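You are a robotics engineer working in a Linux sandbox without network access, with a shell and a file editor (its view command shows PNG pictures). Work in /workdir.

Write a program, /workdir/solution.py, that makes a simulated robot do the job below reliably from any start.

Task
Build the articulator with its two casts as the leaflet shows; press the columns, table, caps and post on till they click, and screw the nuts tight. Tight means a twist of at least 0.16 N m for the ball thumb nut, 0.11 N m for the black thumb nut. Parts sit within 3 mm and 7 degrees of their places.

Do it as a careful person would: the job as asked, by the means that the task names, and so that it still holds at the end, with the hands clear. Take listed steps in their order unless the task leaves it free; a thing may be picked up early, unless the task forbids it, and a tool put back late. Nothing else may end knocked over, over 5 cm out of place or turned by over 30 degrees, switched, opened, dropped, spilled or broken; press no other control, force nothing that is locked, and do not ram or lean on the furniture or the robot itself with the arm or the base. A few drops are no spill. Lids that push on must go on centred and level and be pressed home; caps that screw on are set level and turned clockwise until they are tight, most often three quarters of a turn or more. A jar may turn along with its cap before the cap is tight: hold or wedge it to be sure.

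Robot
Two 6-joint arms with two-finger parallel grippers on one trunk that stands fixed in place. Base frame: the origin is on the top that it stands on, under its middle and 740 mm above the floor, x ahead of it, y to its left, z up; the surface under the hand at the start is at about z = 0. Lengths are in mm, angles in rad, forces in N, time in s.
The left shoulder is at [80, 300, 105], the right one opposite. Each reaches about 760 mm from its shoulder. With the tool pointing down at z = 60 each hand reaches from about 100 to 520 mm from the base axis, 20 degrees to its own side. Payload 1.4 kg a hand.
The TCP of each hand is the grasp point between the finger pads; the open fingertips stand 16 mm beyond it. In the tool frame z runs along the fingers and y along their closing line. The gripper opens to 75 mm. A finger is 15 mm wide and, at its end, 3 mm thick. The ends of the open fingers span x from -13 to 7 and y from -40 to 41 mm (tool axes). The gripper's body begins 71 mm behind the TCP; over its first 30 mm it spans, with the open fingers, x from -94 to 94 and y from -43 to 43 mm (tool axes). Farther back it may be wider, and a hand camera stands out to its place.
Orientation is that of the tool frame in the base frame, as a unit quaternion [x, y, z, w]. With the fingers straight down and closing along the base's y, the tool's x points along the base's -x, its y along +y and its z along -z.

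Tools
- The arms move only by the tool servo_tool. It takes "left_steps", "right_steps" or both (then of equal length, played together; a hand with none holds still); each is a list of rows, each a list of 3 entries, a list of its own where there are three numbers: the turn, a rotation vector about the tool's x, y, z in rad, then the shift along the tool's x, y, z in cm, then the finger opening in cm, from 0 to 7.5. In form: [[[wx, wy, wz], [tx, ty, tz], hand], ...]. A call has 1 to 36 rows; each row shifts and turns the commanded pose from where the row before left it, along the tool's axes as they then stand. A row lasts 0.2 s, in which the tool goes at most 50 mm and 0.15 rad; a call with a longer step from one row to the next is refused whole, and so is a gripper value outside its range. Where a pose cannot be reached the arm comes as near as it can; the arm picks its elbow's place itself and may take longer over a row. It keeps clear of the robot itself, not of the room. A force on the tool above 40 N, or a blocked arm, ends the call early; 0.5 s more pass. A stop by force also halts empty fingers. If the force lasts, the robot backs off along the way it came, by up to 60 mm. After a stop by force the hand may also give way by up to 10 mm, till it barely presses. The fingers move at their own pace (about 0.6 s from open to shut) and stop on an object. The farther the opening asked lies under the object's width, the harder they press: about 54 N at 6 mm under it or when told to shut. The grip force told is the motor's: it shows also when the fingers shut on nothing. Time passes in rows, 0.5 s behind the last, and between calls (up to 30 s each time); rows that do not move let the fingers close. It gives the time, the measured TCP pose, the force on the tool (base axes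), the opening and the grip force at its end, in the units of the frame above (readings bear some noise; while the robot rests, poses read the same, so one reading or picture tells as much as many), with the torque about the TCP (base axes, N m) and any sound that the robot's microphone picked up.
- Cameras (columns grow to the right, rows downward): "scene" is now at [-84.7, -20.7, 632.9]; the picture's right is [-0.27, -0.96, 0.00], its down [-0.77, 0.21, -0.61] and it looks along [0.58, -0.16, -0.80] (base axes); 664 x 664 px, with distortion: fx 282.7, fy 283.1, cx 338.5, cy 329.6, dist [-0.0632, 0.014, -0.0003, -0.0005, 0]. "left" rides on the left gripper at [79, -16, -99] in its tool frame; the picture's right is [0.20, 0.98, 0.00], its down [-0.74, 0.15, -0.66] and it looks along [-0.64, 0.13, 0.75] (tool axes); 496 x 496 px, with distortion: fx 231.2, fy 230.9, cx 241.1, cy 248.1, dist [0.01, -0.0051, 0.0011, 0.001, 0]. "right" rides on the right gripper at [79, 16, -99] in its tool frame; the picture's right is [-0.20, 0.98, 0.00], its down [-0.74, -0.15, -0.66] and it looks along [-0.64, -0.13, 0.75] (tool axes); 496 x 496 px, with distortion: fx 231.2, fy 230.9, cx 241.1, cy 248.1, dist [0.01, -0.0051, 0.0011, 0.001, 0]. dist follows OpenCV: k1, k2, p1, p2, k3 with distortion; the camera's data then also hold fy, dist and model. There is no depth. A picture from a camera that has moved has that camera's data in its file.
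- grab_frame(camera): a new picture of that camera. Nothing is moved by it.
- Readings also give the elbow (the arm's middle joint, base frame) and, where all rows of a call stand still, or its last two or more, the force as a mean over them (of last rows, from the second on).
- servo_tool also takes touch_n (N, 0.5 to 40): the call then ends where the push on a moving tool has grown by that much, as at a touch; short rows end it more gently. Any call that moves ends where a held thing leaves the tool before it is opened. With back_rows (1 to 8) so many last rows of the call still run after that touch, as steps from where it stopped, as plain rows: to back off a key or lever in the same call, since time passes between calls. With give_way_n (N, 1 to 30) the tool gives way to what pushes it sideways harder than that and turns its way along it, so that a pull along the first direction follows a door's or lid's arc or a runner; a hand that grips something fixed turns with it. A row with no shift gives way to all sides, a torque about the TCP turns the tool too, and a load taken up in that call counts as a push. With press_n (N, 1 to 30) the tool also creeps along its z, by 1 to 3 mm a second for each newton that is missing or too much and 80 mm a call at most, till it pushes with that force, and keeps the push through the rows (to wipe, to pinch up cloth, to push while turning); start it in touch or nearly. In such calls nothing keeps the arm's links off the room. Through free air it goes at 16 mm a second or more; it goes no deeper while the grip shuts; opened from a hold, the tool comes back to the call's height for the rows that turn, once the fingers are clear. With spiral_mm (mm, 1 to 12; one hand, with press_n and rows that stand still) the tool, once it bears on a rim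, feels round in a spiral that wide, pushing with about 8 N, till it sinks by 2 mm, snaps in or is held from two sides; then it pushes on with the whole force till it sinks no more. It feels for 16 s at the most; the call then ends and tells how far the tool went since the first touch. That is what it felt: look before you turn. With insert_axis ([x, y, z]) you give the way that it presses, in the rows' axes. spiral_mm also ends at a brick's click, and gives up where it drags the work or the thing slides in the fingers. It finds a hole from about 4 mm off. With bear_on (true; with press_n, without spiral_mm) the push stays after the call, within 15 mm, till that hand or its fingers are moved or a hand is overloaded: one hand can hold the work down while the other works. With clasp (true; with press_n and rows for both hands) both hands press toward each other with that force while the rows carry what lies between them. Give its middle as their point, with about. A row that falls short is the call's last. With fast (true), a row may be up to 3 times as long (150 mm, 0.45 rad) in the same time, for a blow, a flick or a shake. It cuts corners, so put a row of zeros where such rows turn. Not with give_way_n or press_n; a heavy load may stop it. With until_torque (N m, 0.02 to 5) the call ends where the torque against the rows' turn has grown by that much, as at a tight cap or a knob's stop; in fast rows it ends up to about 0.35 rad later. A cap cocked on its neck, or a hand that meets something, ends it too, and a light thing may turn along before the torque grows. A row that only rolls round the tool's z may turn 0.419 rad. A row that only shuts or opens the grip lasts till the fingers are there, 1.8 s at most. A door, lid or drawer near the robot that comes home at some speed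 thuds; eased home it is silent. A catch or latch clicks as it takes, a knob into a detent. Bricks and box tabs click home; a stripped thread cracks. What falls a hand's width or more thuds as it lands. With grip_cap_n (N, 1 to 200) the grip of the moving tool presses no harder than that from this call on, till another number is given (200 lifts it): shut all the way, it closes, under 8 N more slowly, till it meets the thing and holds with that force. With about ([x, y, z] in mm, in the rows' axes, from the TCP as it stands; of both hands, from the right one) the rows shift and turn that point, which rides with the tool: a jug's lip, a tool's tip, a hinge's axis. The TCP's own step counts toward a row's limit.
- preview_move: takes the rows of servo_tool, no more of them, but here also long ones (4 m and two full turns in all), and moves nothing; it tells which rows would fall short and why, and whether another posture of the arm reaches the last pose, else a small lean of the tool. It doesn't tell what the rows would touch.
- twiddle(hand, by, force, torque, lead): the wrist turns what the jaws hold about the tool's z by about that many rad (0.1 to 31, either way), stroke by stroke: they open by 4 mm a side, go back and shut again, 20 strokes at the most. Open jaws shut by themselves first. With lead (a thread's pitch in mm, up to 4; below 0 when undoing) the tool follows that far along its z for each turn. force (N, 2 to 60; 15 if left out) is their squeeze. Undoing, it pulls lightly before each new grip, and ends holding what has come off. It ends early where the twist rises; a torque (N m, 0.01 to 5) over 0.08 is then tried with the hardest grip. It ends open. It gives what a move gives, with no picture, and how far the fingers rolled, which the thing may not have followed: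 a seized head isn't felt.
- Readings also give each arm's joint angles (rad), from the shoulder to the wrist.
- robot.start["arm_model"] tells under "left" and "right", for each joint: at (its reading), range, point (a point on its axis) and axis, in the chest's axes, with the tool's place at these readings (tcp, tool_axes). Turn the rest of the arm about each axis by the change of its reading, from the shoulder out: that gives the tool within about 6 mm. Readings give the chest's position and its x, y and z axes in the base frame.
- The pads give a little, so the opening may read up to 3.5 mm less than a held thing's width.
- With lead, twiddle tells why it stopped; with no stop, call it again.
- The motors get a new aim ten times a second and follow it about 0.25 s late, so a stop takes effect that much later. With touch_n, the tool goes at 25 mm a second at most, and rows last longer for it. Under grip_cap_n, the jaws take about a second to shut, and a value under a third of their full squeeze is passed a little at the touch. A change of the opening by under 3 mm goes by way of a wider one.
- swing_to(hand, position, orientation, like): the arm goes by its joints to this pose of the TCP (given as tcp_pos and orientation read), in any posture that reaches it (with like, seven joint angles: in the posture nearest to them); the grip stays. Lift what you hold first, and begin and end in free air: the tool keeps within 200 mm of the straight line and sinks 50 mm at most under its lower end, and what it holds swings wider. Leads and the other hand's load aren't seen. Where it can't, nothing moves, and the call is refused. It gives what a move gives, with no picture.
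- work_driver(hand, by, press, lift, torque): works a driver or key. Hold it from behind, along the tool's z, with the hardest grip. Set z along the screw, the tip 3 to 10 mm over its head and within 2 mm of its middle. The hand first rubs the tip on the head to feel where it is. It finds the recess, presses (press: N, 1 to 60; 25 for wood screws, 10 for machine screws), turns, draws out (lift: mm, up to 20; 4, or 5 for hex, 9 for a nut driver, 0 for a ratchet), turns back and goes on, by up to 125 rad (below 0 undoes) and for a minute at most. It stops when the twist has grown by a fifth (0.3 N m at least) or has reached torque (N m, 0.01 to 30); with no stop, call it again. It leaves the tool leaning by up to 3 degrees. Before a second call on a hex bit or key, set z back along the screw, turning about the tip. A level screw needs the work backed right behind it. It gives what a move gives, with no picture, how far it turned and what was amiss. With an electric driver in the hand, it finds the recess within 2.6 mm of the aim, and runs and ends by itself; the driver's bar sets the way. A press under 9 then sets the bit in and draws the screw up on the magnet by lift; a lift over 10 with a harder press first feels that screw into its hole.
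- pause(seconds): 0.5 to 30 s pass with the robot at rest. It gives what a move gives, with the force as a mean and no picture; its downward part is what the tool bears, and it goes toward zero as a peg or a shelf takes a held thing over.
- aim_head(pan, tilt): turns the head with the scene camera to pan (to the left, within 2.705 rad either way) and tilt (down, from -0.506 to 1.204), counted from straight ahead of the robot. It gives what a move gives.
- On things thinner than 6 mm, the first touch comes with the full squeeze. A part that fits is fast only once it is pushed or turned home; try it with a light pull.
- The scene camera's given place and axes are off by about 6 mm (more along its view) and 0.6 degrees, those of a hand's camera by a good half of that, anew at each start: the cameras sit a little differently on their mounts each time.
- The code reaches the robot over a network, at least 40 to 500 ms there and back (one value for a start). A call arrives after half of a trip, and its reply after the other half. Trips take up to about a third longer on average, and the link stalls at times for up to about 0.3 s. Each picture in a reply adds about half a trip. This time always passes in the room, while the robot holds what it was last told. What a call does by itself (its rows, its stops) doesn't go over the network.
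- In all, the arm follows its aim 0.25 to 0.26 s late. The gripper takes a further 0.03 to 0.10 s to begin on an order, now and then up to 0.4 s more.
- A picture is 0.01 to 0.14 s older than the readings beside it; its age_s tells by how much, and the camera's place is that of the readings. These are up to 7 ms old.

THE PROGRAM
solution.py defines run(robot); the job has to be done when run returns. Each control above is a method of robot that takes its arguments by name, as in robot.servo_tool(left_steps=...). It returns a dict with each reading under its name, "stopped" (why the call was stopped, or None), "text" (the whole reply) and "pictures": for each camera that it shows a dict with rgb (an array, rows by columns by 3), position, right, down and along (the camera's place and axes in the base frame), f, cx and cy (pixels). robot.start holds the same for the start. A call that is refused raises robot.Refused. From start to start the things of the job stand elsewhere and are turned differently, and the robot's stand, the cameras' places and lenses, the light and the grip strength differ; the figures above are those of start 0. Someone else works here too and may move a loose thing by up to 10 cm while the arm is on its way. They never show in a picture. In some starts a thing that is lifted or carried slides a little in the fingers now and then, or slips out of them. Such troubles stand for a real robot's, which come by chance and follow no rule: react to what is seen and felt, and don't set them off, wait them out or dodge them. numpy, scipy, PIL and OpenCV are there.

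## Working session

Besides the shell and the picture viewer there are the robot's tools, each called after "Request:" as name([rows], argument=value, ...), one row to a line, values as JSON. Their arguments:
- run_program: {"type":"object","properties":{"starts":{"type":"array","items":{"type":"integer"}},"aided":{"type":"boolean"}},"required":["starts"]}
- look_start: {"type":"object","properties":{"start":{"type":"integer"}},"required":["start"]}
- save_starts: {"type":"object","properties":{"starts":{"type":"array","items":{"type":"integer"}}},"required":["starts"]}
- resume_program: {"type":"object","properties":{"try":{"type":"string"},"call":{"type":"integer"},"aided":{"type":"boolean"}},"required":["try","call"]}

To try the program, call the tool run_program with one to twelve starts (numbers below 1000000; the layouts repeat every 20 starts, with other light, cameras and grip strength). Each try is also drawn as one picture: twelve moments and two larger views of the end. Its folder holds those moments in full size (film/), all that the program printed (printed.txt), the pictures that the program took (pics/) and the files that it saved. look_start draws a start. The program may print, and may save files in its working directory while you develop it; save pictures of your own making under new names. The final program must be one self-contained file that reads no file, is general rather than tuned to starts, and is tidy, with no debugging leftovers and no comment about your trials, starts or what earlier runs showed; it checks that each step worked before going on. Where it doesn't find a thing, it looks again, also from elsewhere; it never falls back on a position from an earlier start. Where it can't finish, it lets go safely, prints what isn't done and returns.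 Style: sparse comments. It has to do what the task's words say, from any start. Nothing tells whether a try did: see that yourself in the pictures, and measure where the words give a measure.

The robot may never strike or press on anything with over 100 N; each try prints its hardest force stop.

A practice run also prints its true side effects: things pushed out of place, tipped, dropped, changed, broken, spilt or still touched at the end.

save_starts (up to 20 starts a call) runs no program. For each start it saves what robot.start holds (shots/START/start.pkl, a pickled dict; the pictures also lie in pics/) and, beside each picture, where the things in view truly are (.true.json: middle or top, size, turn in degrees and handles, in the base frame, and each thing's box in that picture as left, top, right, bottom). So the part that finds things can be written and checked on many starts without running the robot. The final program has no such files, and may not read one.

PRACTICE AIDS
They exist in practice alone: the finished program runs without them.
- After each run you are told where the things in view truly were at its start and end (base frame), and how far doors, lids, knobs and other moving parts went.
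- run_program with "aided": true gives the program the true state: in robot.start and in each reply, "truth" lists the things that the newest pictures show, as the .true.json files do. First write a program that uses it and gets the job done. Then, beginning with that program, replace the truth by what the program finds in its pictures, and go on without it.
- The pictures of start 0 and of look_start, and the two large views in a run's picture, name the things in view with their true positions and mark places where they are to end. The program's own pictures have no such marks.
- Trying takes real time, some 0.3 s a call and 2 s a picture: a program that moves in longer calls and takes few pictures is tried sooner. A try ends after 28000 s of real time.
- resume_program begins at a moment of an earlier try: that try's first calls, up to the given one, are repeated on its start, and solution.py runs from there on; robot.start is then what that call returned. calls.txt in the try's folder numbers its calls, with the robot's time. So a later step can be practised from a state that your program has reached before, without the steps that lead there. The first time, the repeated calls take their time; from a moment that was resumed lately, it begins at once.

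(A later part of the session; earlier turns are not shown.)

```bash
cd /workdir && cat src/f_view.py src/g_hunt.py
```

```text
# ---------------------------------------------------------------- fitting pictures

Edges = namedtuple('Edges', 'pixel normal length move outward')
Match = namedtuple('Match', 'edge length tint share dark')


def weighted(matches):
    matches = list(matches)
    return sum(m.edge * m.length for m in matches) / max(sum(m.length for m in matches), 1)


def matched(match):
    return match is not None and match.edge > (.8 if match.tint < .3 else .47 if match.dark else .62)


def telling(match):
    """Whether enough of a thing should show to say that it is not there."""
    return match is not None and match.share > .45 and match.length > 45


class View:
    """Fits the things to one picture and so corrects the world."""

    def __init__(self, world, camera, data):
        self.world, self.picture, self.hand = world, Picture(data), camera if camera in HANDS else None
        self.camera, self.matches = camera + ' camera' if self.hand else camera, {}
        if self.hand:
            world.follow(camera, self.picture.told @ inv(world.mounts[camera]), world.q[camera])
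        elif not world.known(camera):
            world.put(camera, None, self.picture.told, (4, 4, 4, .006, .006, .006))
        self.arms = [(world.limbs(hand), np.eye(4), 5) for hand in HANDS if hand != camera]
        self.balance()

    def balance(self):
        """Sets the picture's colours right by the board."""
        if self.world.known('board'):
            points = carry(self.world.at('board'), BOARD.skin[0][BOARD.skin[1][:, 2] > .9][::4])
            points = points[self.clear(points)]
            if len(points) > 12:
                self.picture.balance(BOARD_COLOUR / np.median(self.picture.sample(self.pixels(points)), axis=0))

    def pixels(self, points):
        return self.picture.project(carry(inv(self.world.at(self.camera)), points))

    def clear(self, points, without=None):
        """Which of the points the camera sees."""
        world, C = self.world, self.world.at(self.camera)
        local = carry(inv(C), points)
        seen = (local[:, 2] > 50) & (np.hypot(local[:, 0], local[:, 1]) < 1.75 * local[:, 2])
        seen &= self.picture.inside(self.picture.project(local))
        blockers = [(world.shape(n), world.at(n), -.25) for n in world.things() if n not in ('board', without)]
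        blockers += [(world.shape(h), world.at(h), 1.2 if h == self.hand else 8) for h in HANDS if h != without]
        for shape, T, margin in blockers + self.arms:
            i, back = np.flatnonzero(seen), inv(T)
            if len(i):
                seen[i] = ~shape.hides(carry(back, C[:3, 3]), carry(back, points[i]), margin)
        return seen

    def visible(self, names):
        """For each thing the edge samples and skin samples that should show, and their share of all."""
        world, eye, samples, points = self.world, self.world.at(self.camera)[:3, 3], [], [np.empty((0, 3))]
        for name in names:
            T, shape = world.at(name), world.shape(name)
            near = carry(inv(T), eye)
            skin = np.flatnonzero((unit(near - shape.skin[0]) * shape.skin[1]).sum(1) > .35)
            samples += [shape.showing(near), skin[:0] if name in HANDS + ('board',) else skin[::len(skin) // 120 + 1]]
            points += [carry(T, shape.point[samples[-2]]), carry(T, shape.skin[0][samples[-1]])]
        seen = self.clear(np.concatenate(points), self.hand if self.hand in names else None)
        seen = np.split(seen, np.cumsum([len(i) for i in samples]))
        return {name: (samples[2 * k][seen[2 * k]], samples[2 * k + 1][seen[2 * k + 1]], seen[2 * k].mean())
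                for k, name in enumerate(names) if seen[2 * k].sum() >= 12}

    def motion(self, T, local):
        """Pixels of a thing's points, and how they move with a step of its pose T (camera axes)."""
        points = carry(T, local)
        pixel = self.picture.project(points)
        slope = (self.picture.project(points[:, None] + .1 * np.eye(3)) - pixel[:, None]).transpose(0, 2, 1) * 10
        return pixel, np.concatenate([slope, cross((points - T[:3, 3])[:, None], slope)], 2)

    def edges(self, shape, T, index):
        pixel, move = self.motion(T, shape.point[index])
        along, outward = (np.einsum('nij,nj->ni', move[:, :, :3], v @ T[:3, :3].T)
                          for v in (shape.step[index], unit(shape.n1[index] + shape.n2[index])))
        normal = unit(along[:, ::-1] * (1, -1))
        return Edges(pixel, normal, np.minimum(np.linalg.norm(along, axis=1), 4), move, (outward * normal).sum(1))

    def search(self, shown, cover, chance):
        """A beam search along the directions in which the things' place in the picture is least sure.
        Returns the step of the states and what stays of their covariance, or None where they are sure."""
        world, lines, skins = self.world, [], []
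        values, vectors = np.linalg.eigh(cover)
        root = vectors * np.sqrt(np.maximum(values, 0))
        for name, (index, skin, _) in shown.items():
            (T, J), shape = world.relative(name, self.camera), world.shape(name)
            edges, (spots, shift) = self.edges(shape, T, index), self.motion(T, shape.skin[0][skin])
            lines.append((edges.pixel, edges.normal, edges.length, edges.move @ (J @ root)))
            skins.append((spots, shape.skin[2][skin], shift @ (J @ root)))
        lines, skins = ([np.concatenate(c) for c in zip(*rows)] for rows in (lines, skins))
        pixel, normal, length, move = (c[np.random.default_rng(0).permutation(len(c))[:300]] for c in lines)
        spots, colours, shift = (c[np.random.default_rng(0).permutation(len(c))[:120]] for c in skins)
        across = np.einsum('ni,nik->nk', normal, move) * np.sqrt(length / length.sum())[:, None]
        sizes, ways = (part[:7] for part in np.linalg.svd(across, full_matrices=False)[1:])
        if sizes[0] < .9:
            return None
        move, shift = ((m @ ways.T).reshape(-1, len(ways)).T.astype(np.float32) for m in (move, shift))
        best, width = np.zeros((1, len(ways))), np.full(len(ways), 1.1)
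        for blur, keep in ((6, 200), (6, 200), (3, 150), (3, 100), (1.5, 40), (1.5, 10), (1.5, 1)):
            if sizes[0] > 1.2 * blur or blur < 2:
                count = int(np.clip(np.prod(np.maximum(3 * sizes / blur, 1)) * 6, 300, 3500))
                trials = np.r_[best, best[chance.integers(len(best), size=count)] + chance.normal(size=(count, len(ways))) * width]
                score = self.picture.edge_score(pixel + (trials @ move).reshape(len(trials), -1, 2), normal, length / length.mean(), blur)
                score += .4 * self.picture.tint_score(spots + (trials @ shift).reshape(len(trials), -1, 2), colours)
                best = trials[np.argsort(.003 * (trials ** 2).sum(1) - score)[:keep]]
                width = np.minimum(.45 * blur / np.maximum(sizes, 1e-6), .5)
        left = np.minimum((.1 * sizes[0] + .5) / np.maximum(sizes, 1e-6), 1)
        taken = root @ (ways * np.sqrt(1 - left ** 2)[:, None]).T
        return root @ (best[0] @ ways), cover - taken @ taken.T

    def measure(self, name, shown, reach):
        """What a thing's edges tell of its pose in the camera's frame: information and pull."""
        (T, J), shape, (index, skin, share) = self.world.relative(name, self.camera), self.world.shape(name), shown
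        edges = self.edges(shape, T, index)
        offset, strength, contrast = self.picture.find_edges(edges.pixel, edges.normal, reach)
        offset = offset + .2 * np.tanh(2 * contrast)
        A = np.c_[np.einsum('ni,nij->nj', edges.normal, edges.move), np.tanh(2 * contrast), edges.outward]
        weight = edges.length * 1.2 * strength ** 2 / (strength ** 2 + 100) / (1 + (offset / (reach / 3.5)) ** 2) ** 2
        H, pull = A.T @ (A * weight[:, None]), A.T @ (weight * offset)
        biases = H[:6, 6:] @ np.linalg.inv(H[6:, 6:] + np.diag([1 / .15 ** 2, 1 / .12 ** 2]))
        H, pull = H[:6, :6] - biases @ H[6:, :6], pull[:6] - biases @ pull[6:]
        grain = .25 * norm(carry(T, shape.middle)) / self.picture.focal[0]
        flaws = np.linalg.inv(np.eye(6) + H * np.square(np.r_[[grain] * 3, [.001 + .5 * grain / shape.radius] * 3]))
        length = edges.length.sum() + 1e-6
        tint = self.picture.tint_score(self.picture.project(carry(T, shape.skin[0][skin])), shape.skin[2][skin])
        hits = edges.length @ ((abs(offset) < 1) & (strength > 3))
        return J, flaws @ H, flaws @ pull, Match(hits / length, length, tint if len(skin) else 1., share, shape.colour == 'black')

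    def fit(self, names, boldness=1.5, seed=0):
        """Updates the world with these things' edges, and returns how well each matched."""
        world, total, chance = self.world, np.zeros(self.world.size), np.random.default_rng(seed)
        rough, shown = world.cover * boldness, self.visible(names)
        for _ in range(2):
            found = self.search(shown, rough, chance) if shown else None
            if found is None:
                break
            step, rough = found
            world.apply(step)
            total += step
            shown = self.visible(names)
        if not shown:
            return {}
        for reach in (3.5, 3, 2.3, 2):
            found = {name: self.measure(name, samples, reach) for name, samples in shown.items()}
            J = np.concatenate([f[0] for f in found.values()])
            HJ = np.concatenate([f[1] @ f[0] for f in found.values()])
            pull = np.concatenate([f[2] for f in found.values()])
            reachable = world.cover @ J.T
            gain = np.linalg.solve((np.eye(len(J)) + HJ @ reachable).T, reachable.T).T
            step = gain @ (pull + HJ @ total) - total
            world.apply(step)
            total += step
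        cover = world.cover - gain @ HJ @ world.cover
        world.cover = (cover + cover.T) / 2
        return {name: f[3] for name, f in found.items()}

    def quality(self, matches):
        """How well the picture matched, leaving out one loose thing that may have been moved."""
        roots = {name: self.world.root(name) for name in matches}
        rests = [[m for name, m in matches.items() if roots[name] != root] for root in set(roots.values()) - {'board'}]
        return max([weighted(matches.values())] + [weighted(rest) - .08 for rest in rests if sum(m.length for m in rest) > 400])

    def best_fit(self, names, good=.78, least=.6, tries=(1.5, 3, 8)):
        """Fits more boldly till the match is good. A poor match leaves the world as it was."""
        before, best = self.world.save(), None
        for seed, boldness in enumerate(tries):
            self.world.restore(before)
            matches = self.fit(names, boldness, seed)
            if best is None or self.quality(matches) > best[0] + .02:
                best = self.quality(matches), matches, self.world.save()
            if best[0] >= good or not matches:
                break
        self.world.restore(best[2] if best[0] >= least else before)
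        return best[1]

    def face(self, name):
        """Takes a plain knob to be the other way up if the end that shows says so: only its foot has a hole."""
        shape, eye = SHAPES[name], self.world.relative(self.camera, name)[0][:3, 3]
        top, ring = eye[2] > shape.middle[2], circle(1, n=8)
        points = carry(self.world.at(name), np.c_[np.r_[1.3 * ring, 5.4 * ring], np.full(16, top * shape.high[2])])
        if name in PLAIN and abs(unit(eye - shape.middle)[2]) > .45 and self.clear(points, name).all():
            hole, rim = self.picture.sample(self.pixels(points)).reshape(2, 8, 3).sum(2)
            if (hole.mean() < .8 * np.median(rim)) == top:
                self.world.flip(name)

    def find_board(self):
        """Finds the place where a rectangle of the board's size covers most of its colour."""
        cell, best = 6, (0, None)
        grid = np.stack(np.meshgrid(np.arange(40, 660, cell), np.arange(-620, 620, cell), -BOARD.low[2], indexing='ij'), -1)[:, :, 0]
        points = grid.reshape(-1, 3)
        evidence = (self.picture.tint('board')[self.picture.cells(self.pixels(points))] - .25) * self.clear(points)
        offsets = np.stack(np.meshgrid(*[np.arange(-64, 65) * cell] * 2, 0, indexing='ij'), -1)[:, :, 0]
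        for yaw in np.arange(-np.pi / 2, np.pi / 2, .025):
            inside = (abs(carry(flat(yaw=-yaw), offsets))[..., :2] < BOARD.high[:2]).all(-1).astype(float)
            score = cv2.filter2D(evidence.reshape(grid.shape[:2]), -1, inside, borderType=cv2.BORDER_CONSTANT) / inside.sum()
            if score.max() > best[0]:
                best = score.max(), flat(*points[score.argmax()], yaw)
        if best[0] > .08:
            self.world.put('board', None, best[1], spread(50, .5, .002, .2))
            self.world.expect('board', self.camera, self.world.relative('board', self.camera)[0], (3, 3, 3, .01, .01, .01))
            self.balance()
        return best[0] > .08


# ---------------------------------------------------------------- finding missing things

GREYS = ('white', 'steel', 'black')
BACK = BOARD.high[0] + 45
WAYS = np.array([rot(UP * 2.4 * k) @ (np.sqrt(1 - z * z), 0, z) for k, z in enumerate(np.linspace(-.99, .99, 96))])
Guess = namedtuple('Guess', 'parent local sigma pivot handicap')
Finding = namedtuple('Finding', 'merit name match world')


def draw(weights, count):
    """So many indices, spread evenly over the weights."""
    total = np.cumsum(weights)
    return np.searchsorted(total, (np.arange(count) + .5) / count * total[-1])


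def ground(points):
    """The height of the board or of the table at these places in the board's frame."""
    return BOARD.low[2] * (abs(points[..., :2]) > BOARD.high[:2]).any(-1)


@lru_cache(None)
def aspect(shape, way):
    """What shows of a shape from one of WAYS, about its middle: both ends of 48 short edges, 32 points on its skin
    and 16 just outside its outline; the skin's colours; its size."""
    eye, around = shape.middle + 220 * WAYS[way], np.c_[circle(1, n=16), np.zeros(16)] @ toward(UP, WAYS[way]).T
    edge = shape.showing(eye)
    length = np.linalg.norm(cross(shape.step[edge], WAYS[way]), axis=1) * ~shape.hides(eye, shape.point[edge])
    facing = np.maximum(shape.skin[1] @ WAYS[way], 0) * ~shape.hides(eye, shape.skin[0])
    edge, skin = edge[draw(length, 48)], draw(facing, 32)
    halo = shape.corners[(shape.corners @ around.T).argmax(0)] + 3.5 * around
    points = np.r_[shape.point[edge], shape.point[edge] + unit(shape.step[edge]), shape.skin[0][skin], halo] - shape.middle
    return points.astype(np.float32), np.searchsorted(shape.colours, shape.skin[2][skin]), facing.sum()


class Hunt:
    """Looks all over one picture for a thing, in what the known things leave unexplained. Works in the board's frame."""
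    CELL = 4

    def __init__(self, view, name, chance):
        world, picture, self.shape = view.world, view.picture, SHAPES[name]
        self.view, self.world, self.name, self.chance = view, world, name, chance
        self.camera = world.relative(view.camera, 'board')[0]
        self.eye, cells = self.camera[:3, 3], np.arange(self.CELL / 2, picture.size, self.CELL)
        rays = cv2.undistortPoints((np.array(list(product(cells, cells)))[:, None, ::-1] - picture.centre) / picture.focal, np.eye(3), picture.dist)
        rays = np.insert(rays[:, 0], 2, 1, axis=1) @ self.camera[:3, :3].T
        self.rays = rays / np.maximum(-rays[:, 2:], .05)
        floor = self.eye + self.rays * self.eye[2]
        self.tops, bare = ground(floor), np.ones(len(floor))
        explained = np.where(self.spread_out(self.tops < 0), picture.tint('white'), picture.tint('board'))
        for other in world.things()[1:] + list(HANDS):
            shape, T = world.shape(other), world.relative(other, 'board')[0]
            free = shape.sight(carry(inv(T), self.eye), carry(inv(T), floor), 1.5)
            bare[free < 1] = np.minimum(bare[free < 1], .25 * (other not in HANDS))
            self.tops[free < 1] = np.maximum(self.tops, self.eye[2] * (1 - free) - 1.5)[free < 1]
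            where = np.flatnonzero(self.spread_out(free < 1))
            for colour in () if other in HANDS else shape.colours:
                explained[where] = np.maximum(explained[where], picture.tint(colour)[where])
        tints, bare = np.array([picture.tint(colour) for colour in self.shape.colours]), self.spread_out(bare)
        self.evidence = (tints * (1 - explained) * (bare > 0) - (1 - tints) * bare).astype(np.float32)
        self.main, self.behind = self.evidence[self.shape.colours.index(self.shape.colour)], self.spread_out(self.tops - 5)

    def spread_out(self, coarse):
        size = self.view.picture.size
        return cv2.resize(coarse.reshape(size // self.CELL, -1).astype(np.float32), (size, size), interpolation=cv2.INTER_NEAREST).ravel()

    def nearby(self, points):
        ahead = points[..., 0] * np.sign(self.world.at('board')[0, 0])
        return (ahead < BACK + 10) & (abs(points[..., :2]) < BOARD.high[:2] + 150).all(-1)

    def aspects(self, R, middle):
        ways, which = np.unique((((self.eye - middle)[:, None] @ R)[:, 0] @ WAYS.T).argmax(1), return_inverse=True)
        return [np.array(column)[which] for column in zip(*[aspect(self.shape, way) for way in ways])]

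    def cues(self, R, middle, blur):
        """For many poses, given as axes and middles: their edges, their colour, its spill round them, and their size."""
        picture, back = self.view.picture, inv(self.camera)
        points, colours, size = self.aspects(R, middle)
        pixels = picture.project(points @ (back[:3, :3] @ R).transpose(0, 2, 1).astype(np.float32) + carry(back, middle)[:, None].astype(np.float32))
        cells = picture.cells(pixels)
        shown = ((points @ R[:, 2, :, None])[..., 0] + middle[:, 2:] > self.behind[cells]) & picture.inside(pixels, 0)
        edge = picture.edge_score(pixels[:, :48], (pixels[:, 48:96] - pixels[:, :48])[..., ::-1] * (1, -1), shown[:, :48], blur)
        tint = (self.evidence[colours, cells[:, 96:128]] * shown[:, 96:128]).mean(1)
        return edge, tint, np.maximum(self.main[cells[:, 128:]], 0).mean(1), size

    def appraise(self, R, middle, blur):
        edge, tint, spill, size = self.cues(R, middle, blur)
        return (edge + .6 * (tint - spill)) * size ** .15

    def scatter(self, count, poses, free):
        """Random poses that cover a pixel of the thing's main colour."""
        shape, chance, size = self.shape, self.chance, self.view.picture.size
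        weight = np.maximum(cv2.resize(self.main.reshape(size, size), (size // self.CELL,) * 2, interpolation=cv2.INTER_AREA).ravel() + .15, 0) ** 3
        floor = self.eye + self.rays * (self.eye[2] - self.tops[:, None])
        hint = self.world.nodes[self.name]
        if hint.parent:
            weight *= .05 + np.exp(-np.square(floor - carry(hint.local, shape.middle))[:, :2].sum(1) / 130 ** 2)
        i = draw(weight * self.nearby(floor) + 1e-9, count)
        R = Rotation.from_rotvec(chance.uniform(0, 2 * np.pi, (count, 1)) * UP).as_matrix() @ np.array(poses)[chance.integers(len(poses), size=count), :3, :3]
        R = Rotation.from_rotvec(chance.normal(size=(count, 3)) * chance.choice((.1, .3, .8), (count, 1)) * free).as_matrix() @ R
        points, colours, _ = self.aspects(R, floor[i])
        pick = ((np.array(shape.colours)[colours] == shape.colour) + chance.random(colours.shape)).argmax(1)
        arm = (R @ points[np.arange(count), 96 + pick, :, None])[..., 0]
        height = arm[:, 2] - (R[:, 2] @ (shape.outermost - shape.middle).T).min(1)
        middle = self.eye + self.rays[i] * (self.eye[2] - height[:, None]) - arm
        return R, middle - self.rays[i] * np.where(free & (chance.random(count) < .6), self.tops[i], ground(middle))[:, None]

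    def guesses(self, poses, free):
        """The likeliest poses, found by many climbers. Unless free, they keep lying on the ground."""
        shape, chance, effort = self.shape, self.chance, 1 + 3 * free + (len(poses) > 1)
        starts = [self.scatter(4000, poses, free) for _ in range(effort)]
        R, middle, score = (np.concatenate(c) for c in zip(*[(*start, self.appraise(*start, 6)) for start in starts]))
        sigma = np.r_[5, 5, .05 * free, np.array([free, free, 1]) * min(7 / shape.radius, .3)]

        def best(count, cell):
            order = np.argsort(-score)
            axes = R[order][:, :, 2:] if TURNS[self.name] == 0 else abs(R[order]) if TURNS[self.name] == 2 else R[order]
            return order[np.sort(thinned(np.c_[middle[order], shape.radius * axes.reshape(len(R), -1)], cell))[:count]]

        for blur, count, reach in [(6, 60, 1), (6, 40, .7), (3, 25, .45), (3, 12, .3), (1.5, 6, .15)]:
            for _ in range(1 + free):
                keep, tries = best(count * effort, 12), 900 // count
                step = (chance.normal(size=(len(keep), tries, 6)) * sigma * reach * (np.arange(tries) > 0)[:, None]).reshape(-1, 6)
                R, middle = np.repeat(R[keep], tries, axis=0), np.repeat(middle[keep], tries, axis=0)
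                R, middle = Rotation.from_rotvec(step[:, 3:]).as_matrix() @ R, middle + step[:, :3] * (1, 1, 0) + step[:, 2:3] * (middle - self.eye)
                score = self.appraise(R, middle, blur)
                keep = score.reshape(-1, tries).argmax(1) + np.arange(len(keep)) * tries
                R, middle, score = R[keep], middle[keep], score[keep]
        return [pose(middle[k] - R[k] @ shape.middle, R[k]) for k in best(2 + effort, 20) if score[k] > .7 * score.max()]

    def candidates(self, anyhow):
        """What to try: the thing's own places, then all over the ground."""
        world, name, part, turn = self.world, self.name, PARTS.get(self.name), min(3 / self.shape.radius, .15)
        if part and world.nodes[name].parent and world.known(part.on):
            loose = min(part.depth / 3, 3)
            yield Guess(part.on, raised(pose(part.seat), loose), spread(1, loose, .03, .03), part.depth * UP, -.06)
        if name == 'base' and world.nodes[name].parent:
            yield Guess('board', world.nodes[name].local, spread(20, .05, .001, .15), self.shape.middle, 0)
        taken = [world.nodes[pin].local[1, 3] for pin in PINS if world.nodes[pin].parent == 'rack']
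        for y in RACK_HOLES if name in PINS and world.known('rack') else ():
            if all(abs(y - other) > 12 for other in taken):
                yield Guess('rack', flat(0, y), spread(.6, .2, .05, 0), 20 * UP, -.1)
        for poses, free in [(rests(name)[:1], False)] * (name not in PINS) + [(rests(name), False), (rests(name), True)] * anyhow:
            guesses = self.guesses(poses, free)
            for T in guesses + [T @ self.shape.reversal for T in guesses[:2] if anyhow and name not in PLAIN]:
                sigma = spread(3, 3, turn, turn) if free else spread(3, .05, .001, turn)
                yield Guess('board', T, sigma, self.shape.middle, .05 * free + .02 * (T[2, 2] < .7))

    def plausible(self):
        """Whether the thing could lie as it is put: near the board, inside nothing, not afloat, and standing out in the picture."""
        world, shape, T = self.world, self.shape, self.world.relative(self.name, 'board')[0]
        points = carry(T, shape.cloud)
        low = (points[:, 2] - ground(points)).min()
        gap = min([world.shape(other).distance(carry(world.relative('board', other)[0], points), 9)
                   for other in world.things()[1:] if world.root(other) != world.root(self.name)], default=9)
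        _, tint, spill, _ = self.cues(T[None, :3, :3], carry(T, shape.middle)[None], 3)
        borne = gap < 5 or low < 5 and (shape.footings @ T[2, :3]).max() > .97
        return (self.nearby(points.mean(0)) and low > -6 and gap > -4.5 and borne and spill[0] < .4
                and (tint[0] > .1 or shape.colour in GREYS[:2]))

    def findings(self, anyhow, lenient):
        """The candidates that match the picture once they are fitted to it. The world stays as it was."""
        world, name, before, found = self.world, self.name, self.world.save(), []
        for parent, local, sigma, pivot, handicap in list(self.candidates(anyhow)):
            world.put(name, parent, local, np.zeros(6))
            world.loosen(name, sigma, pivot)
            matches = self.view.fit(world.family(name))
            match, edge = matches.get(name), weighted(matches.values())
            needed = (.85 if self.shape.colour in GREYS[:2] and self.shape.radius < 80 else .74) - .08 * lenient + handicap
            if match and edge > needed and match.tint > (.25 if edge > .9 else .45) and match.share > .4 / len(matches) ** .5 and (parent != 'board' or self.plausible()):
                self.view.face(name)
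                found.append(Finding((edge - .6 - 2 * handicap + .15 * match.tint) * match.length, name, match, world.save()))
            world.restore(before)
        return found
```

```bash
cd /workdir && cat src/h_arms.py src/i_plan.py
```

```text
# ---------------------------------------------------------------- moving

DOWN = np.diag([-1., 1., -1.])
MAST = (np.zeros(3), np.array([-30., 0, 600]), 45)


class Trouble(Exception):
    """A step did not work."""


class Defeat(Exception):
    """The job cannot go on."""


def pointing(yaw, pitch):
    """Tool axes with the fingers pitched forward from straight down."""
    return rot(UP * yaw) @ rot((0, -pitch, 0)) @ DOWN


def above(world, hand, T, height, near=None, lean=1., room=.04):
    """The joint readings for a pose over T that leans forward as little as the arm needs; None out of reach."""
    pitch, side = 0., cross(unit((T[:3, 3] - world.chains[hand].point[0]) * (1, 1, 0)), UP)
    while pitch < lean:
        q = world.joints(hand, nudge(T, np.r_[height * UP, pitch * side]), near)
        if world.room(hand, q) > room:
            return q
        pitch += min(room + .003 - world.room(hand, q), .06)
    return None


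def from_rod(points, rod):
    a, b, radius = rod
    share = np.clip((points - a) @ (b - a) / ((b - a) @ (b - a)), 0, 1)
    return np.linalg.norm(points - a - share[:, None] * (b - a), axis=1).min(initial=1e3) - radius


class Space:
    """What a hand and its load have to keep clear of: the things, the robot, and all that lies behind the board."""
    FAR = 30.

    def __init__(self, world, hand, gap, load=None, without=(), alone=False):
        self.world, self.hand, self.stride = world, hand, 24 if load else 40
        self.bodies = [(hand_shape(hand, round(gap)), np.eye(4))]
        if load:
            self.bodies.append((world.shape(load), world.relative(load, hand)[0]))
        self.corners = np.concatenate([carry(T, shape.cloud[::3]) for shape, T in self.bodies[1:]] + [self.bodies[0][0].corners])
        names = dict.fromkeys(world.things() + world.family('base') * bool(world.nodes['base'].parent))
        self.things = [(world.shape(n), world.at(n)) for n in names if n not in ('board', load, *without)]
        self.cloud = np.concatenate([np.empty((0, 3))] + [carry(T, shape.cloud) for shape, T in self.things])
        self.sparse = self.cloud[thinned(self.cloud, 12)]
        other = HANDS[hand == 'left']
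        limbs = world.rods(other) + [(*carry(world.at(other), [(0, 0, -30), (0, 0, -110)]), 100)]
        self.rods = [MAST, (*limbs[0][:2], 90)] + limbs * (not alone)
        self.board = world.at('board') if world.known('board') else None

    def clearance(self, q):
        T, joints = self.world.tool(self.hand, q)
        corners = carry(T, self.corners)
        own = [(joints[0] - 60 * UP, joints[1], 55), (joints[1], joints[2], 53)]
        least = min([from_rod(corners, rod) for rod in self.rods + own] + [from_rod(joints[3:5], rod) - 50 for rod in self.rods]
                    + [from_rod(self.sparse, (joints[3], joints[i], 50)) for i in (2, 4, 5)])
        if self.board is not None:
            local = carry(inv(self.board), np.r_[corners, joints[3:5] - (15, 0, 58)])
            ground = BOARD.low[2] * (abs(local[:, :2]) > BOARD.high[:2] + 4).any(1)
            least = min(least, (local[:, 2] - ground).min(), BACK - (local[:, 0] * np.sign(self.board[0, 0])).max())
        for shape, local in self.bodies:
            least = shape.distance(carry(inv(T @ local), self.cloud), min(least, self.FAR))
        for shape, place in self.things if least < 6 else ():
            least = shape.distance(carry(inv(place), corners), least)
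        return least

    def walk(self, nodes, ends, margin, floor):
        """Joint readings along straight legs; None if they come too near something or too low. The two ends are excused."""
        path, places = [(nodes[0], ends[0])], [self.world.tool(self.hand, q)[0][:3, 3] for q in (nodes[0], nodes[-1])]
        for a, b in zip(nodes, nodes[1:]):
            done = 0
            while done < 1:
                T, J, _ = self.world.chains[self.hand].forward(path[-1][0])
                rate = J @ (b - a)
                step = np.clip(4 + 1.2 * path[-1][1], 6, self.stride)
                done = min(1, done + 1 / max(norm(rate[:3]) / step, norm(rate[3:]) / min(step / 120, .135), 1e-6))
                q = a + (b - a) * done
                here, clear = self.world.tool(self.hand, q)[0][:3, 3], self.clearance(q)
                needs = [min(end + .7 * norm(here - at), max(end, 0) + .15 * norm(here - at)) - 1 for end, at in zip(ends, places)]
                if clear < min(margin, *needs) or here[2] < min(floor, *(at[2] - 3 + .7 * norm((here - at)[:2]) for at in places)):
                    return None
                path.append((q, clear))
        return [q for q, _ in path[1:]]

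    def route(self, start, goal, unseen=0.):
        """A free way between two postures, also over unseen things so high: straight, else over raised poses, else by chance."""
        world, hand, chance = self.world, self.hand, np.random.default_rng(0)
        floor = unseen and unseen + 22 + self.corners[:, 2].max()
        ends, heights = [self.clearance(q) for q in (start, goal)], (0, 25, 50, 90, 140)
        out, back = ([[]] + [[above(world, hand, world.tool(hand, q)[0], h, q) for h in sorted({25, top})] for top in heights[1:]]
                     for q in (start, goal))
        plain, wild = [out[i] + back[k][::-1] for i, k in sorted(product(range(5), repeat=2), key=sum)], []
        for _ in range(60):
            jitter = [q + chance.normal(size=6) * (.15, .25, .25, .3, .1, .2) - .25 * np.eye(6)[1] for q in (start, goal)]
            wild.append(out[chance.integers(2)] + jitter + back[chance.integers(2)])
        for ways, margin in ((plain, 14), (plain, 8), (wild, 8), (plain, 3), (wild, 3)):
            for vias in ways:
                path = all(world.room(hand, q) > .03 for q in vias) and self.walk([start, *vias, goal], ends, margin, floor)
                if path:
                    return [start, *path]
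        return None


class Arms:
    """Moves the hands to true poses, and keeps track of the commanded ones, of their loads and of what is heard."""

    def __init__(self, robot, world):
        self.robot, self.world, self.aim, self.heard = robot, world, dict(world.read), []
        self.opening, self.load, self.fallen = dict.fromkeys(HANDS, 75.), dict.fromkeys(HANDS), set()

    def listen(self, reply):
        self.heard += re.findall('snap|click|pop|crack', str(reply.get('heard', '')))
        return reply

    def clicked(self):
        return self.heard[-1:] in (['snap'], ['click'])

    def play(self, hand, path, free=True, **options):
        """Runs rows through a list of joint readings and openings. In free air, later moves make up for the lag."""
        world, aim, rows, pace = self.world, self.aim[hand], [], 2 if options.get('fast') else 1
        for goal in path:
            if np.isscalar(goal):
                self.opening[hand] = float(np.clip(goal, 0, 75))
            T = aim if np.isscalar(goal) else world.chains[hand].forward(goal)[0]
            step, aim = (inv(aim) @ T).round(9), T
            count = int(max(norm(step[:3, 3]) / 49, norm(rotvec(step)) / .148) / pace) + 1
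            turn, shift = rotvec(step) / count, step[:3, 3] / count / 10
            rows += [[turn.tolist(), (rot(-turn * k) @ shift).tolist(), self.opening[hand] / 10] for k in range(count)]
        for i in range(0, len(rows), 36):
            reply = dict(self.listen(self.robot.servo_tool(**{hand + '_steps': rows[i:i + 36]}, **options)))
            world.sense(reply)
            if reply['stopped'] or 'out of reach' in reply['text']:
                break
        lag = between(aim, world.read[hand])
        reply['stopped'] = reply['stopped'] or 'out of reach' * ('out of reach' in reply['text'] or free and norm(lag[:3]) > 15)
        if not reply['stopped']:
            lag *= .6 * free * 4 / max(norm(lag[:3]), 4)
        elif "on the row's line" in reply['stopped']:
            lag *= (0, 0, 1, 0, 0, 0)
        self.aim[hand] = nudge(aim, lag)
        if self.load[hand] and world.gap[hand] < 3:
            name, self.load[hand] = self.load[hand], None
            world.forget(name)
            self.fallen.add(name)
            raise Trouble(f'the {name} slipped out of the {hand} hand')
        return reply

    def line(self, hand, *goals, step=12., **options):
        """Goes along straight lines from the commanded pose through true poses; a number among them is a new opening."""
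        world, path = self.world, []
        q = world.chains[hand].solve(self.aim[hand], world.q[hand])
        q = world.q[hand] if q is None else q
        start = world.tool(hand, q)[0]
        for goal in goals:
            if np.isscalar(goal):
                path.append(goal)
                continue
            way = between(start, goal)
            count = int(max(norm(way[:3]), 130 * norm(way[3:])) / step) + 1
            for k in range(count):
                q = above(world, hand, nudge(start, way * (k + 1) / count), 0, q, .12, .005)
                if q is None:
                    raise Trouble(f'out of reach of the {hand} hand')
                path.append(q)
            start = goal
        return self.play(hand, path, **options)

    def lift(self, hand, height, *first):
        q = above(self.world, hand, self.world.at(hand), height, self.world.q[hand])
        if q is not None or first:
            self.line(hand, *first, self.world.at(hand) if q is None else self.world.tool(hand, q)[0], step=8)

    def travel(self, hand, goal, opening=None, unseen=0.):
        """Goes round whatever is in the way to the joint readings goal."""
        if goal is None:
            raise Trouble(f'out of reach of the {hand} hand')
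        if opening is not None and not self.load[hand]:
            self.opening[hand] = float(opening)
        for _ in range(3):
            space = Space(self.world, hand, max(self.world.gap[hand], self.opening[hand]), self.load[hand])
            path = space.route(self.world.q[hand], goal, unseen)
            if not path:
                if space.clearance(self.world.q[hand]) > 3 and not unseen:
                    break
                self.lift(hand, 25)
                continue
            stopped = self.play(hand, path[1:])['stopped']
            if not stopped:
                return
            if stopped != 'out of reach':
                passed = np.argmin([norm(q - self.world.q[hand]) for q in path])
                self.play(hand, path[max(passed - 1, 0)::-1][:3])
                raise Trouble(f'the {hand} hand is blocked')
        raise Trouble(f'no free way for the {hand} hand')

    def park(self, hand, unseen=0.):
        """Draws a hand back to its own side."""
        goal = np.array([-.35, -.15, 1.6, 1.3, np.pi / 2, 0])
        if abs(self.world.q[hand] - goal).max() > .1:
            self.travel(hand, goal, unseen=unseen)


# ---------------------------------------------------------------- choosing grips

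Stance = namedtuple('Stance', 'cost pose')
Plan = namedtuple('Plan', 'cost hand grip grasp pose ends')
PAD = np.array([.5, 0, 13.5])
SLANT = 1.08
DEAR = 20.


def grasp(grip, way, pitch):
    """The hand's pose in a part's frame."""
    R, beyond = pointing(way - np.pi / 2, pitch), 2.8 * abs(np.cos(pitch)) + 5.7 * abs(np.sin(pitch))
    heights = min(grip.low + beyond, grip.high - 1), (grip.low + grip.high) / 2, max(grip.high - beyond - 2, grip.low)
    return pose((grip.x, grip.y, heights[np.searchsorted((1, 2), abs(pitch))]) - R @ PAD, R)


def slant(T):
    return np.pi - tilt_of(T)


def alike(T, turns):
    """The poses in which a part looks as it does at T."""
    return [T @ flat(yaw=2 * np.pi * k / (turns or 24)) for k in range(turns or 24)]


def nearest(T, turns, like):
    """Of the poses in which a part looks as it does at T, the one nearest to like."""
    yaw = yaw_of(inv(T) @ like)
    return T @ flat(yaw=np.round(yaw * turns / (2 * np.pi)) * 2 * np.pi / turns if turns else yaw)


def priced(poses, extra=0.):
    """The poses in which a hand could work at the board, each with a cost for its lean."""
    poses = np.array(poses)
    lean, roll = np.arccos(np.clip(-poses[:, 2, 2], -1, 1)), abs(poses[:, 2, 1])
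    cost = extra + .45 * lean + 2 * roll ** 2
    return [Stance(cost[i], poses[i]) for i in np.flatnonzero((lean < SLANT) & (roll < .5))]


def stance(space, options, rise, limit=DEAR):
    """The cheapest of the options that is free and in reach, also when raised by rise. What was tried before costs more."""
    world, hand, found, best = space.world, space.hand, [], None
    for cost, T in options:
        q = world.joints(hand, T) if cost < limit else None
        high = world.joints(hand, raised(T, rise), q) if world.room(hand, q) > .06 else None
        if world.room(hand, high) > .03:
            room = min(world.room(hand, q), world.room(hand, high))
            cost += sum(.3 * np.exp(-norm(between(T, S) / (40, 40, 40, .5, .5, .5)) ** 2) for S in world.tried[hand])
            found.append((cost + 2 * max(.2 - room, 0) + .08 * q[5] ** 2 + .15 * (q[4] - np.pi / 2) ** 2 + max(1.1 - q[2], 0), T, q))
    for cost, T, q in sorted(found, key=lambda f: f[0]):
        if cost < limit and space.clearance(q) > .8:
            clear = min(space.clearance(world.joints(hand, raised(T, h), q)) for h in (7, (7 + rise) / 2, rise))
            cost += .06 * max(8 - clear, 0) + .3 * max(3 - clear, 0)
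            if clear > 1.2 and cost < limit:
                best, limit = Stance(cost, T), cost
    return best


def plan_move(world, name, rise, ends, end_rise, places=None):
    """The best hand and grip for taking a part to one of the hand's poses that ends(grasp) lists, or None.
    With places, the part is thought to lie at the best of these."""
    part, best, limit = PARTS[name], None, DEAR
    sources = places or alike(world.at(name) @ flat(yaw=heading(world.at(name)[2]) * (part.turns == 0)), part.turns)
    spaces = {(hand, grip): [Space(world, hand, min(grip.width + 14, 75), without=[name] * bool(places), alone=True),
                             Space(world, hand, min(grip.width + 8, 75), without=[name], alone=True)]
              for hand, grip in product(HANDS, part.grips)}
    for pitch, grip in product(np.radians(sorted(range(176, -177, -8), key=abs)), part.grips):
        for way in [np.pi / 2] if grip.way is None else [grip.way, grip.way + np.pi]:
            G = grasp(grip, way, pitch)
            picks = priced(np.array(sources) @ G, .15 * part.grips.index(grip))
            options = ends(G) if picks else []
            for hand in HANDS if options else ():
                pick = stance(spaces[hand, grip][0], picks, rise, limit - min(end.cost for end in options))
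                end = pick and stance(spaces[hand, grip][1], options, end_rise, limit - pick.cost)
                if end:
                    limit = pick.cost + end.cost
                    best = Plan(limit, hand, grip, G, pick.pose, ends)
    return best


def free_spots(world, name):
    """Empty places on the board, the nearest to the base first."""
    board = world.at('board')
    cloud = np.concatenate([carry(world.at(n), world.shape(n).cloud[::3]) for n in world.things() if n not in ('board', name)])
    spots = [pose(carry(board, (x, y, 0))) for x, y in product(range(-100, 101, 25), range(-300, 301, 25))]
    room = [np.linalg.norm(cloud[:, :2] - T[:2, 3], axis=1).min() - world.shape(name).radius for T in spots]
    cost = [norm(T[:3, 3] - world.at('base')[:3, 3]) + 8 * max(35 - r, 0) for T, r in zip(spots, room)]
    return [spots[i] for i in np.argsort(cost)]


def spread_over(spots, T):
    return np.array([spot @ swing @ T for spot, swing in product(spots, alike(np.eye(4), 16))])


def restings(world, name, G, spots, most=np.pi):
    """The hand's poses that set a part down as upright as the grasp allows, and turned so that it is easy to take again."""
    shape, found = SHAPES[name], []
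    for lean in {min(slant(G), lean) for lean in (SLANT - .01, .9, .75, .5, .2)}:
        T = shape.lying(toward(G[:3, 2], -UP, slant(G) - lean))
        rest = shape.settle(T[2, :3])
        if angle(rest, UP) <= most:
            ends = spread_over(spots, raised(T, 1))
            facing = (1 - ends[:, :3, 0] @ world.at('base')[:3, 0]) * bool(TURNS[name]) if rest[2] > .9 else (1 + ends[:, 0, 2]) * (rest[2] > -.9)
            found += priced(ends @ G, 3 * angle(rest, UP) + 2 * angle(rest, T[2, :3]) + .5 * facing)
    return found


def layings(world, name, spots):
    """Poses at the spots in which a part rests the same way up as now."""
    up = SHAPES[name].settle(world.at(name)[2, :3])
    T = max(rests(name), key=lambda T: T[2, :3] @ up if TURNS[name] else -abs(T[2, 2] - up[2]))
    return [end for S in alike(T, TURNS[name] or 1 + (abs(up[2]) < .9)) for end in spread_over(spots, S)]


def nearings(places, wish, turns):
    """Lists for a grasp the hand's poses that lay a part at the places, the nearer to the wished one the cheaper."""
    steps = np.array([between(nearest(wish, turns, T), T) for T in places])
    cost = np.linalg.norm(steps[:, :3], axis=1) / 60 + 2 * np.linalg.norm(steps[:, 3:], axis=1)
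    return lambda G: priced([raised(T, 1) @ G for T in places], cost)
```

```bash
cd /workdir && cat src/j_eyes.py; cat dev/wrap.py dev/m7.py; ls runs | tail -30
```

```text
# ---------------------------------------------------------------- looking

TWINS, TWIN_GAP = ['incisal table', 'black nut'], 29.7
STATIONS = [(-75, -250), (-75, -70), (-75, 90), (-75, 260), (35, -140), (35, -300), (35, 20), (35, 200)]
OUTSKIRTS = [(-160, -220), (-160, 200), (-20, -400), (-20, 380), (90, -220), (90, 100)]


class Eyes:
    """Keeps the world up to date from pictures."""

    def __init__(self, robot, world, arms):
        self.robot, self.world, self.arms, self.fast, self.chance = robot, world, arms, set(), np.random.default_rng(0)

    def missing(self):
        return [name for name in SHAPES if not self.world.nodes[name].known]

    def unseen(self):
        """How high the missing things may stand."""
        world = self.world
        return max([carry(world.relative(kin, name)[0], SHAPES[kin].corners)[:, 2].max()
                    for name in self.missing() for kin in world.family(name)], default=0)

    def look(self, camera, unsure=()):
        """Takes a picture and fits it. Unsure things are fitted after the rest; what is not there is marked missing."""
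        world, held = self.world, self.arms.load.get(camera)
        view = View(world, camera, self.arms.listen(self.robot.grab_frame(camera=camera))['pictures'][camera])
        if view.hand and world.gap[camera] > 45 and not held and world.doubt(view.camera, camera)[:3].max() > .25:
            view.best_fit([camera])
        apart = [kin for name in [*unsure, *filter(None, self.arms.load.values())] for kin in world.family(name)]
        view.matches = view.best_fit([name for name in world.things() if name not in apart])
        view.balance()
        if view.hand and self.astray(view):
            world.loosen('base', spread(8, 0, 0, .08))
            view.matches.update(view.best_fit([name for name in world.things() if name not in apart]))
            if self.astray(view):
                self.lose(view, 'base')
        if held:
            self.track(view, held)
        if view.quality(view.matches) > .6:
            poor = [name for name, match in view.matches.items() if telling(match) and not matched(match)]
            for name in [*unsure, *poor]:
                if world.known(name) and name not in ('board', held, *self.fast):
                    self.check(view, name, name in poor)
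        return view

    def astray(self, view):
        """Whether the base, judged together with what is fast on it, is not where it should be."""
        matches = [match for name, match in view.matches.items() if (name == 'base' or name in self.fast) and match.share > .15]
        return sum(match.length for match in matches) > 300 and weighted(matches) < .58

    def track(self, view, name):
        """Fits the load unless it is mostly hidden. It counts as having slid in the fingers only where that matches clearly better."""
        world, before, best = self.world, self.world.save(), None
        pivot, up = carry(inv(world.nodes[name].local), PAD), world.at(view.hand)[2]
        for slide in (.15, 1.5, 5):
            world.restore(before)
            world.loosen(name, slide * np.array([.5, .05, 1, .002, .03, .002]), pivot, rot((0, np.arctan2(up[0], up[2]), 0)))
            match = view.best_fit([name]).get(name)
            if not match or match.share < .28:
                break
            if best is None or match.edge > view.matches[name].edge + .03 + 6 / match.length + .05 * (name in PINS):
                best, view.matches[name] = world.save(), match
            if match.edge > .93:
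                break
        world.restore(best or before)

    def check(self, view, name, moved):
        """Fits a thing by itself. One that may have been moved has to match clearly better there."""
        world, before, least = self.world, self.world.save(), view.matches[name].edge + .12 if moved else 0
        if moved:
            world.loosen(name, spread(2.5, 1.5 * (world.nodes[name].parent != 'board'), .04 * (name in PINS), .05))
        view.matches.update(view.best_fit(world.family(name)))
        match = view.matches.get(name)
        if not matched(match) or match.edge < least:
            world.restore(before)
            if telling(match) and match.edge < .45 and view.hand:
                self.lose(view, name)

    def lose(self, view, name):
        self.world.forget(name)
        self.find(view, self.missing())

    def confirm(self, hand, name):
        """Looks at one thing, and marks it missing unless it is seen."""
        view = self.look(hand, [name])
        if self.world.known(name) and name not in self.fast:
            if not matched(view.matches.get(name)):
                self.lose(view, name)
            elif name in self.arms.fallen:
                view.face(name)

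    def twin(self, name):
        """The loose thing that this one could be mistaken for."""
        return next((other for other in TWINS if name in TWINS and other != name and self.world.nodes[other].parent in ('board', None)), None)

    def find(self, view, names, lenient=False):
        """Things of a clear colour go first, so that they are not taken for the grey ones."""
        world = self.world
        for name in sorted(names, key=lambda n: (n != 'base', n in PINS, SHAPES[n].colour in GREYS, -SHAPES[n].radius * (n not in PINS))):
            name = name if name in self.missing() else self.twin(name)
            if name not in self.missing():
                continue
            before, twin, anyhow = world.save(), self.twin(name), name in PARTS and (lenient or world.nodes[name].parent is not None)
            found = Hunt(view, name, self.chance).findings(anyhow, lenient)
            if twin:
                world.swap(name, twin)
                world.loosen(name, spread(1, 0, 0, 0))
                found += [f._replace(merit=f.merit * (.8 if world.known(name) else 1)) for f in Hunt(view, twin, self.chance).findings(anyhow, lenient)]
            best = max(found, key=lambda finding: finding.merit, default=None)
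            world.restore(best.world if best else before)
            if best:
                view.matches[best.name] = best.match

    def survey(self, x, y):
        """Looks over the board from high above a place on it, or above a place nearer to the arm's middle reach."""
        world, arms = self.world, self.arms
        spot = carry(nearest(world.at('board'), 2, np.eye(4)), (x, y, 0))
        unseen, hand = self.unseen(), HANDS[int(spot[1] < 0)]
        out, space = (spot - world.chains[hand].point[0]) * (1, 1, 0), Space(world, hand, 75, arms.load[hand], alone=True)
        arms.park(HANDS[hand == 'left'], unseen)
        for shift, height in product((0, 30, 60, 100), max(unseen + 36, 130) + np.arange(0, 161, 40)):
            T = pose(spot + shift * unit(out) * np.sign(300 - norm(out)), pointing(.6 * heading(out), 0))
            goal = above(world, hand, T, height)
            if goal is not None and space.clearance(goal) > 18:
                arms.travel(hand, goal, 75, unseen)
                break
        return self.look(hand)

    def overview(self):
        for hand in HANDS:
            self.arms.park(hand, self.unseen())
        return self.look('scene')

    def discover(self):
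        """Finds the board and the coloured things from the head, and the rest from the hands."""
        for hand in HANDS:
            View(self.world, hand, self.robot.start['pictures'][hand]).best_fit([hand])
            self.arms.play(hand, [self.world.q[hand] - np.eye(6)[1] * lift for lift in (.03, .08, .16, .25)])
        for pan, tilt in ((None, None), (0, 1.05), (-.3, 1.15)):
            if pan is not None:
                self.world.sense(self.robot.aim_head(pan=pan, tilt=tilt))
                self.world.nodes['scene'].known = False
            view = self.overview()
            if view.find_board() and view.find_board() and matched(view.best_fit(['board']).get('board')):
                self.find(view, [n for n in self.missing() if n == 'base' or n not in PINS and SHAPES[n].colour not in GREYS])
                self.world.loosen_alone('board', spread(3, 1, 0, .01))
                for name in self.world.family('board')[1:]:
                    self.world.loosen(name, spread(1.5, 0, 0, .03))
                return
            self.world.nodes['board'].known = False
        raise Defeat('the board was not found')

    def hint(self, name):
        """Where on the board a thing was last."""
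        world = self.world
        return carry(inv(nearest(world.at('board'), 2, np.eye(4))) @ world.at(name), SHAPES[name].middle)[:2]

    def inspect(self, name):
        """Looks afresh for a thing where it is believed to be."""
        self.world.forget(name)
        self.search()

    def search(self):
        """Looks for what is missing: where it was last, where the head sees it, and all over the board."""
        world = self.world
        for lenient in (False, True):
            seen_before = [name for name in self.missing() if world.nodes[name].parent]
            stations = STATIONS + lenient * OUTSKIRTS
            for name in seen_before[:1]:
                self.find(self.survey(*self.hint(name) + self.chance.normal(0, 12, 2)), self.missing(), lenient)
                if name in self.missing():
                    self.find(self.overview(), [name])
                    if name in self.missing():
                        stations = sorted(stations, key=lambda spot: norm(spot - self.hint(name)))
                    else:
                        world.forget(name)
                        stations = [self.hint(name)] + stations
            for station in stations:
                if not self.missing():
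                    return
                self.find(self.survey(*station), self.missing(), lenient)
        if self.missing():
            raise Defeat('not found: ' + ', '.join(self.missing()))


# ================================================================ DEV ONLY
import pickle, os, time, sys, traceback, builtins, glob
from PIL import Image, ImageDraw
np.set_printoptions(precision=2, suppress=True, linewidth=200)
LOG = open('log.txt', 'w', buffering=1)
def log(*a): builtins.print(*a, file=LOG)
SAID = []
def print(*a):
    log(*a)
    if not str(a[0]).startswith(' ') and (len(SAID) < 6 or str(a[0])[0].isupper()): SAID.append(a); builtins.print(str(a[0])[:60])
def short(k):
    out = {}
    for a, v in k.items():
        if a.endswith('_steps'):
            out[a[0]] = f"{len(v)}rows {np.round(10 * np.sum([r[1] for r in v], 0), 1)} {np.round(np.sum([r[0] for r in v], 0), 2)} g{10 * v[-1][2]:.0f}"
        else: out[a] = np.round(v, 2).tolist() if isinstance(v, (list, float)) else v
    return ' '.join(f'{a}={v}' for a, v in out.items())
class Spy:
    def __init__(s, robot):
        s.r, s.start, s.Refused, s.n, s.f = robot, robot.start, robot.Refused, 0, open('calls.pkl', 'wb')
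        pickle.dump(robot.start, s.f); s.t = 0
    def __getattr__(s, name):
        def call(**k):
            s.n += 1
            try: r = getattr(s.r, name)(**k)
            except s.Refused as e:
                log(s.n, name, short(k), 'REFUSED', e); pickle.dump((name, k, None), s.f); raise
            pickle.dump((name, k, dict(r)), s.f); s.f.flush()
            if name != 'grab_frame':
                s.t = r['time']
                h = k.get('hand') or ('left' if 'left_steps' in k else 'right')
                extra = [l[:60] for l in r['text'].split('\n') if l.strip() and not l.startswith(('left_', 'right_', 'chest', 'head', 'time')) and 'joints allow' not in l]
                log(s.n, f"t{r['time']:.0f}", '' if name == 'servo_tool' else name, short(k), '->', r[h + '_tcp_pos'], 'F', r[h + '_force'], 'M', r[h + '_moment'], 'gap', r[h + '_finger_gap'], r[h + '_gripper_force'], *extra)
            return r
        return call
def overlay(view, S=2, gamma=.75, text=''):
    w = view.world; im = cv2.resize((255 * (view.picture.rgb / 255.) ** gamma).astype(np.uint8), None, fx=S, fy=S, interpolation=cv2.INTER_CUBIC)
    for n, (i, _, _) in (view.visible(w.things()) if w.things() else {}).items():
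        e = view.edges(w.shape(n), w.relative(n, view.camera)[0], i)
        for p in (e.pixel + .5) * S - .5: cv2.circle(im, (int(round(p[0])), int(round(p[1]))), 0, (0, 255, 255), -1)
    im = Image.fromarray(im); im = im.rotate(180) if view.hand else im
    ImageDraw.Draw(im).text((5, im.height - 14), text, fill=(255, 255, 0))
    return im
_look = Eyes.look
def look(self, camera, *a, **k):
    t = time.process_time(); v = _look(self, camera, *a, **k); n = self.robot.n
    focus = [x for x in [*(a[0] if a else ()), self.arms.load.get(camera)] if x]
    log(n, 'LOOK', camera, f'{time.process_time() - t:.1f}s all {weighted(v.matches.values()):.2f}', {x: np.round(m, 2).tolist() for x, m in v.matches.items() if x in focus or not matched(m)})
    os.makedirs('ov', exist_ok=True); overlay(v, text=f'{n} {camera} {focus}').save(f'ov/{n:04d}.jpg', quality=88)
    return v
Eyes.look = look
TRUE = {'base': (310, -85), 'red column': (420, 155), 'blue column': (420, 220), 'cross bar': (230, 55), 'left ball nut': (360, 155), 'right ball nut': (360, 220), 'incisal table': (300, 155), 'black nut': (405, -50),
 'left teal cap': (240, 160), 'right teal cap': (240, 220), 'red cap': (405, -110), 'post': (300, 220), 'green plate': (225, -200), 'lower cast': (230, -297), 'upper cast': (230, -394), 'wax bite': (327, 60), 'orange plate': (320, -240), 'upper frame': (430, -360),
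 'left lock pin': (415, -170), 'right lock pin': (415, -210), 'incisal pin': (415, -250), 'rack': (415, -210)}
def prior(w):
    w.put('board', None, flat(305, -85, 8), spread(.3, .05, .0003, .001))
    for n, (x, y) in TRUE.items():
        w.put(n, None, flat(x, y, 8), spread(.5, .05, .04 if 'pin' in n else .001, .005)); w.attach(n, 'board')
def snapshot(job):
    shapes = {n: x.shape for n, x in job.world.nodes.items()}
    for x in job.world.nodes.values(): x.shape = None
    def plain(o): return {k: v for k, v in vars(o).items() if k not in ('robot', 'world', 'arms', 'eyes')}
    w = dict(vars(job.world)); w['nodes'] = {n: vars(x) for n, x in w['nodes'].items()}; w['chains'] = {n: vars(x) for n, x in w['chains'].items()}
    os.makedirs('snap', exist_ok=True)
    pickle.dump((w, plain(job.arms), plain(job.eyes), plain(job), job.arms.robot.n), open(f'snap/{job.arms.robot.n:04d}.pkl', 'wb'))
    for n, x in job.world.nodes.items(): x.shape = shapes[n]
    log('SNAP', job.arms.robot.n)
def revive(robot, path):
    w, arms, eyes, rest, robot.n = pickle.load(open(path, 'rb'))
    def make(cls, d):
        o = cls.__new__(cls); vars(o).update(d); return o
    w['nodes'] = {n: make(Node, dict(d, shape=SHAPES.get(n))) for n, d in w['nodes'].items()}; w['chains'] = {n: make(Chain, d) for n, d in w['chains'].items()}; w['located'] = {}
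    world = make(World, w); A = Arms(robot, world); vars(A).update(arms); E = Eyes(robot, world, A); vars(E).update(eyes)
    return make(Job, dict(rest, world=world, arms=A, eyes=E))
START = int(os.getcwd().rsplit('start', 1)[1]) if 'start' in os.getcwd() else -1
_add = Job.add
def add(self, name):
    log('ADD', name); snapshot(self)
    return _add(self, name)
Job.add = add
_plan = plan_move
def plan_move(world, name, *a):
    t = time.process_time(); p = _plan(world, name, *a)
    log(f'  plan {time.process_time() - t:.1f}s', p and f"{p.hand} c{p.cost:.2f} grip{PARTS[name].grips.index(p.grip)} pitch {np.degrees(slant(p.grasp)):.0f} slant {np.degrees(slant(p.pose)):.0f} yaw {np.degrees(wrap(yaw_of(p.pose)+np.pi)):.0f}")
    return p
_find = Eyes.find
def find(self, view, names, *a):
    t = time.process_time(); was = self.missing(); _find(self, view, names, *a); w = self.world
    if was:
        log(f'  FIND {time.process_time() - t:.1f}s', {n: (np.round(w.relative(n, 'board')[0][:2, 3] + (305, -85)).astype(int).tolist(), round(np.degrees(tilt_of(w.at(n)))), np.round(view.matches.get(n, 0), 2).tolist()) for n in was if n not in self.missing()}, 'still', self.missing())
        overlay(view, text='find').save(f'ov/{self.robot.n:04d}f.jpg', quality=88)
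Eyes.find = find
def state(job, n):
    w = job.world; B = w.relative('base', 'board')[0]
    print('  nut', w.nodes[n].local[:3, 3], 'base', B[:2, 3], np.degrees(yaw_of(B)).round(2))
TRIES, LIMIT = 8, 2200
class Enough(BaseException): pass
_run, _add2 = run, Job.add
def add(self, name):
    if self.arms.robot.t > LIMIT: raise Enough
    return _add2(self, name)
Job.add = add
def run(robot):
    robot = Spy(robot)
    try: _run(robot)
    except Enough: builtins.print('time limit')
    except Exception as e:
        log(traceback.format_exc()); builtins.print(repr(e))
    builtins.print('t', round(robot.t), 'calls', robot.n, 'cpu', round(time.process_time()))
019_start54
019_start55
019_start56
019_start57
019_start58
019_start59
020_start60
020_start61
020_start62
020_start63
020_start64
020_start65
020_start66
020_start67
020_start68
020_start69
020_start70
020_start71
021_start72
021_start73
021_start74
021_start75
021_start76
021_start77
021_start78
021_start79
021_start80
021_start81
021_start82
021_start83
```

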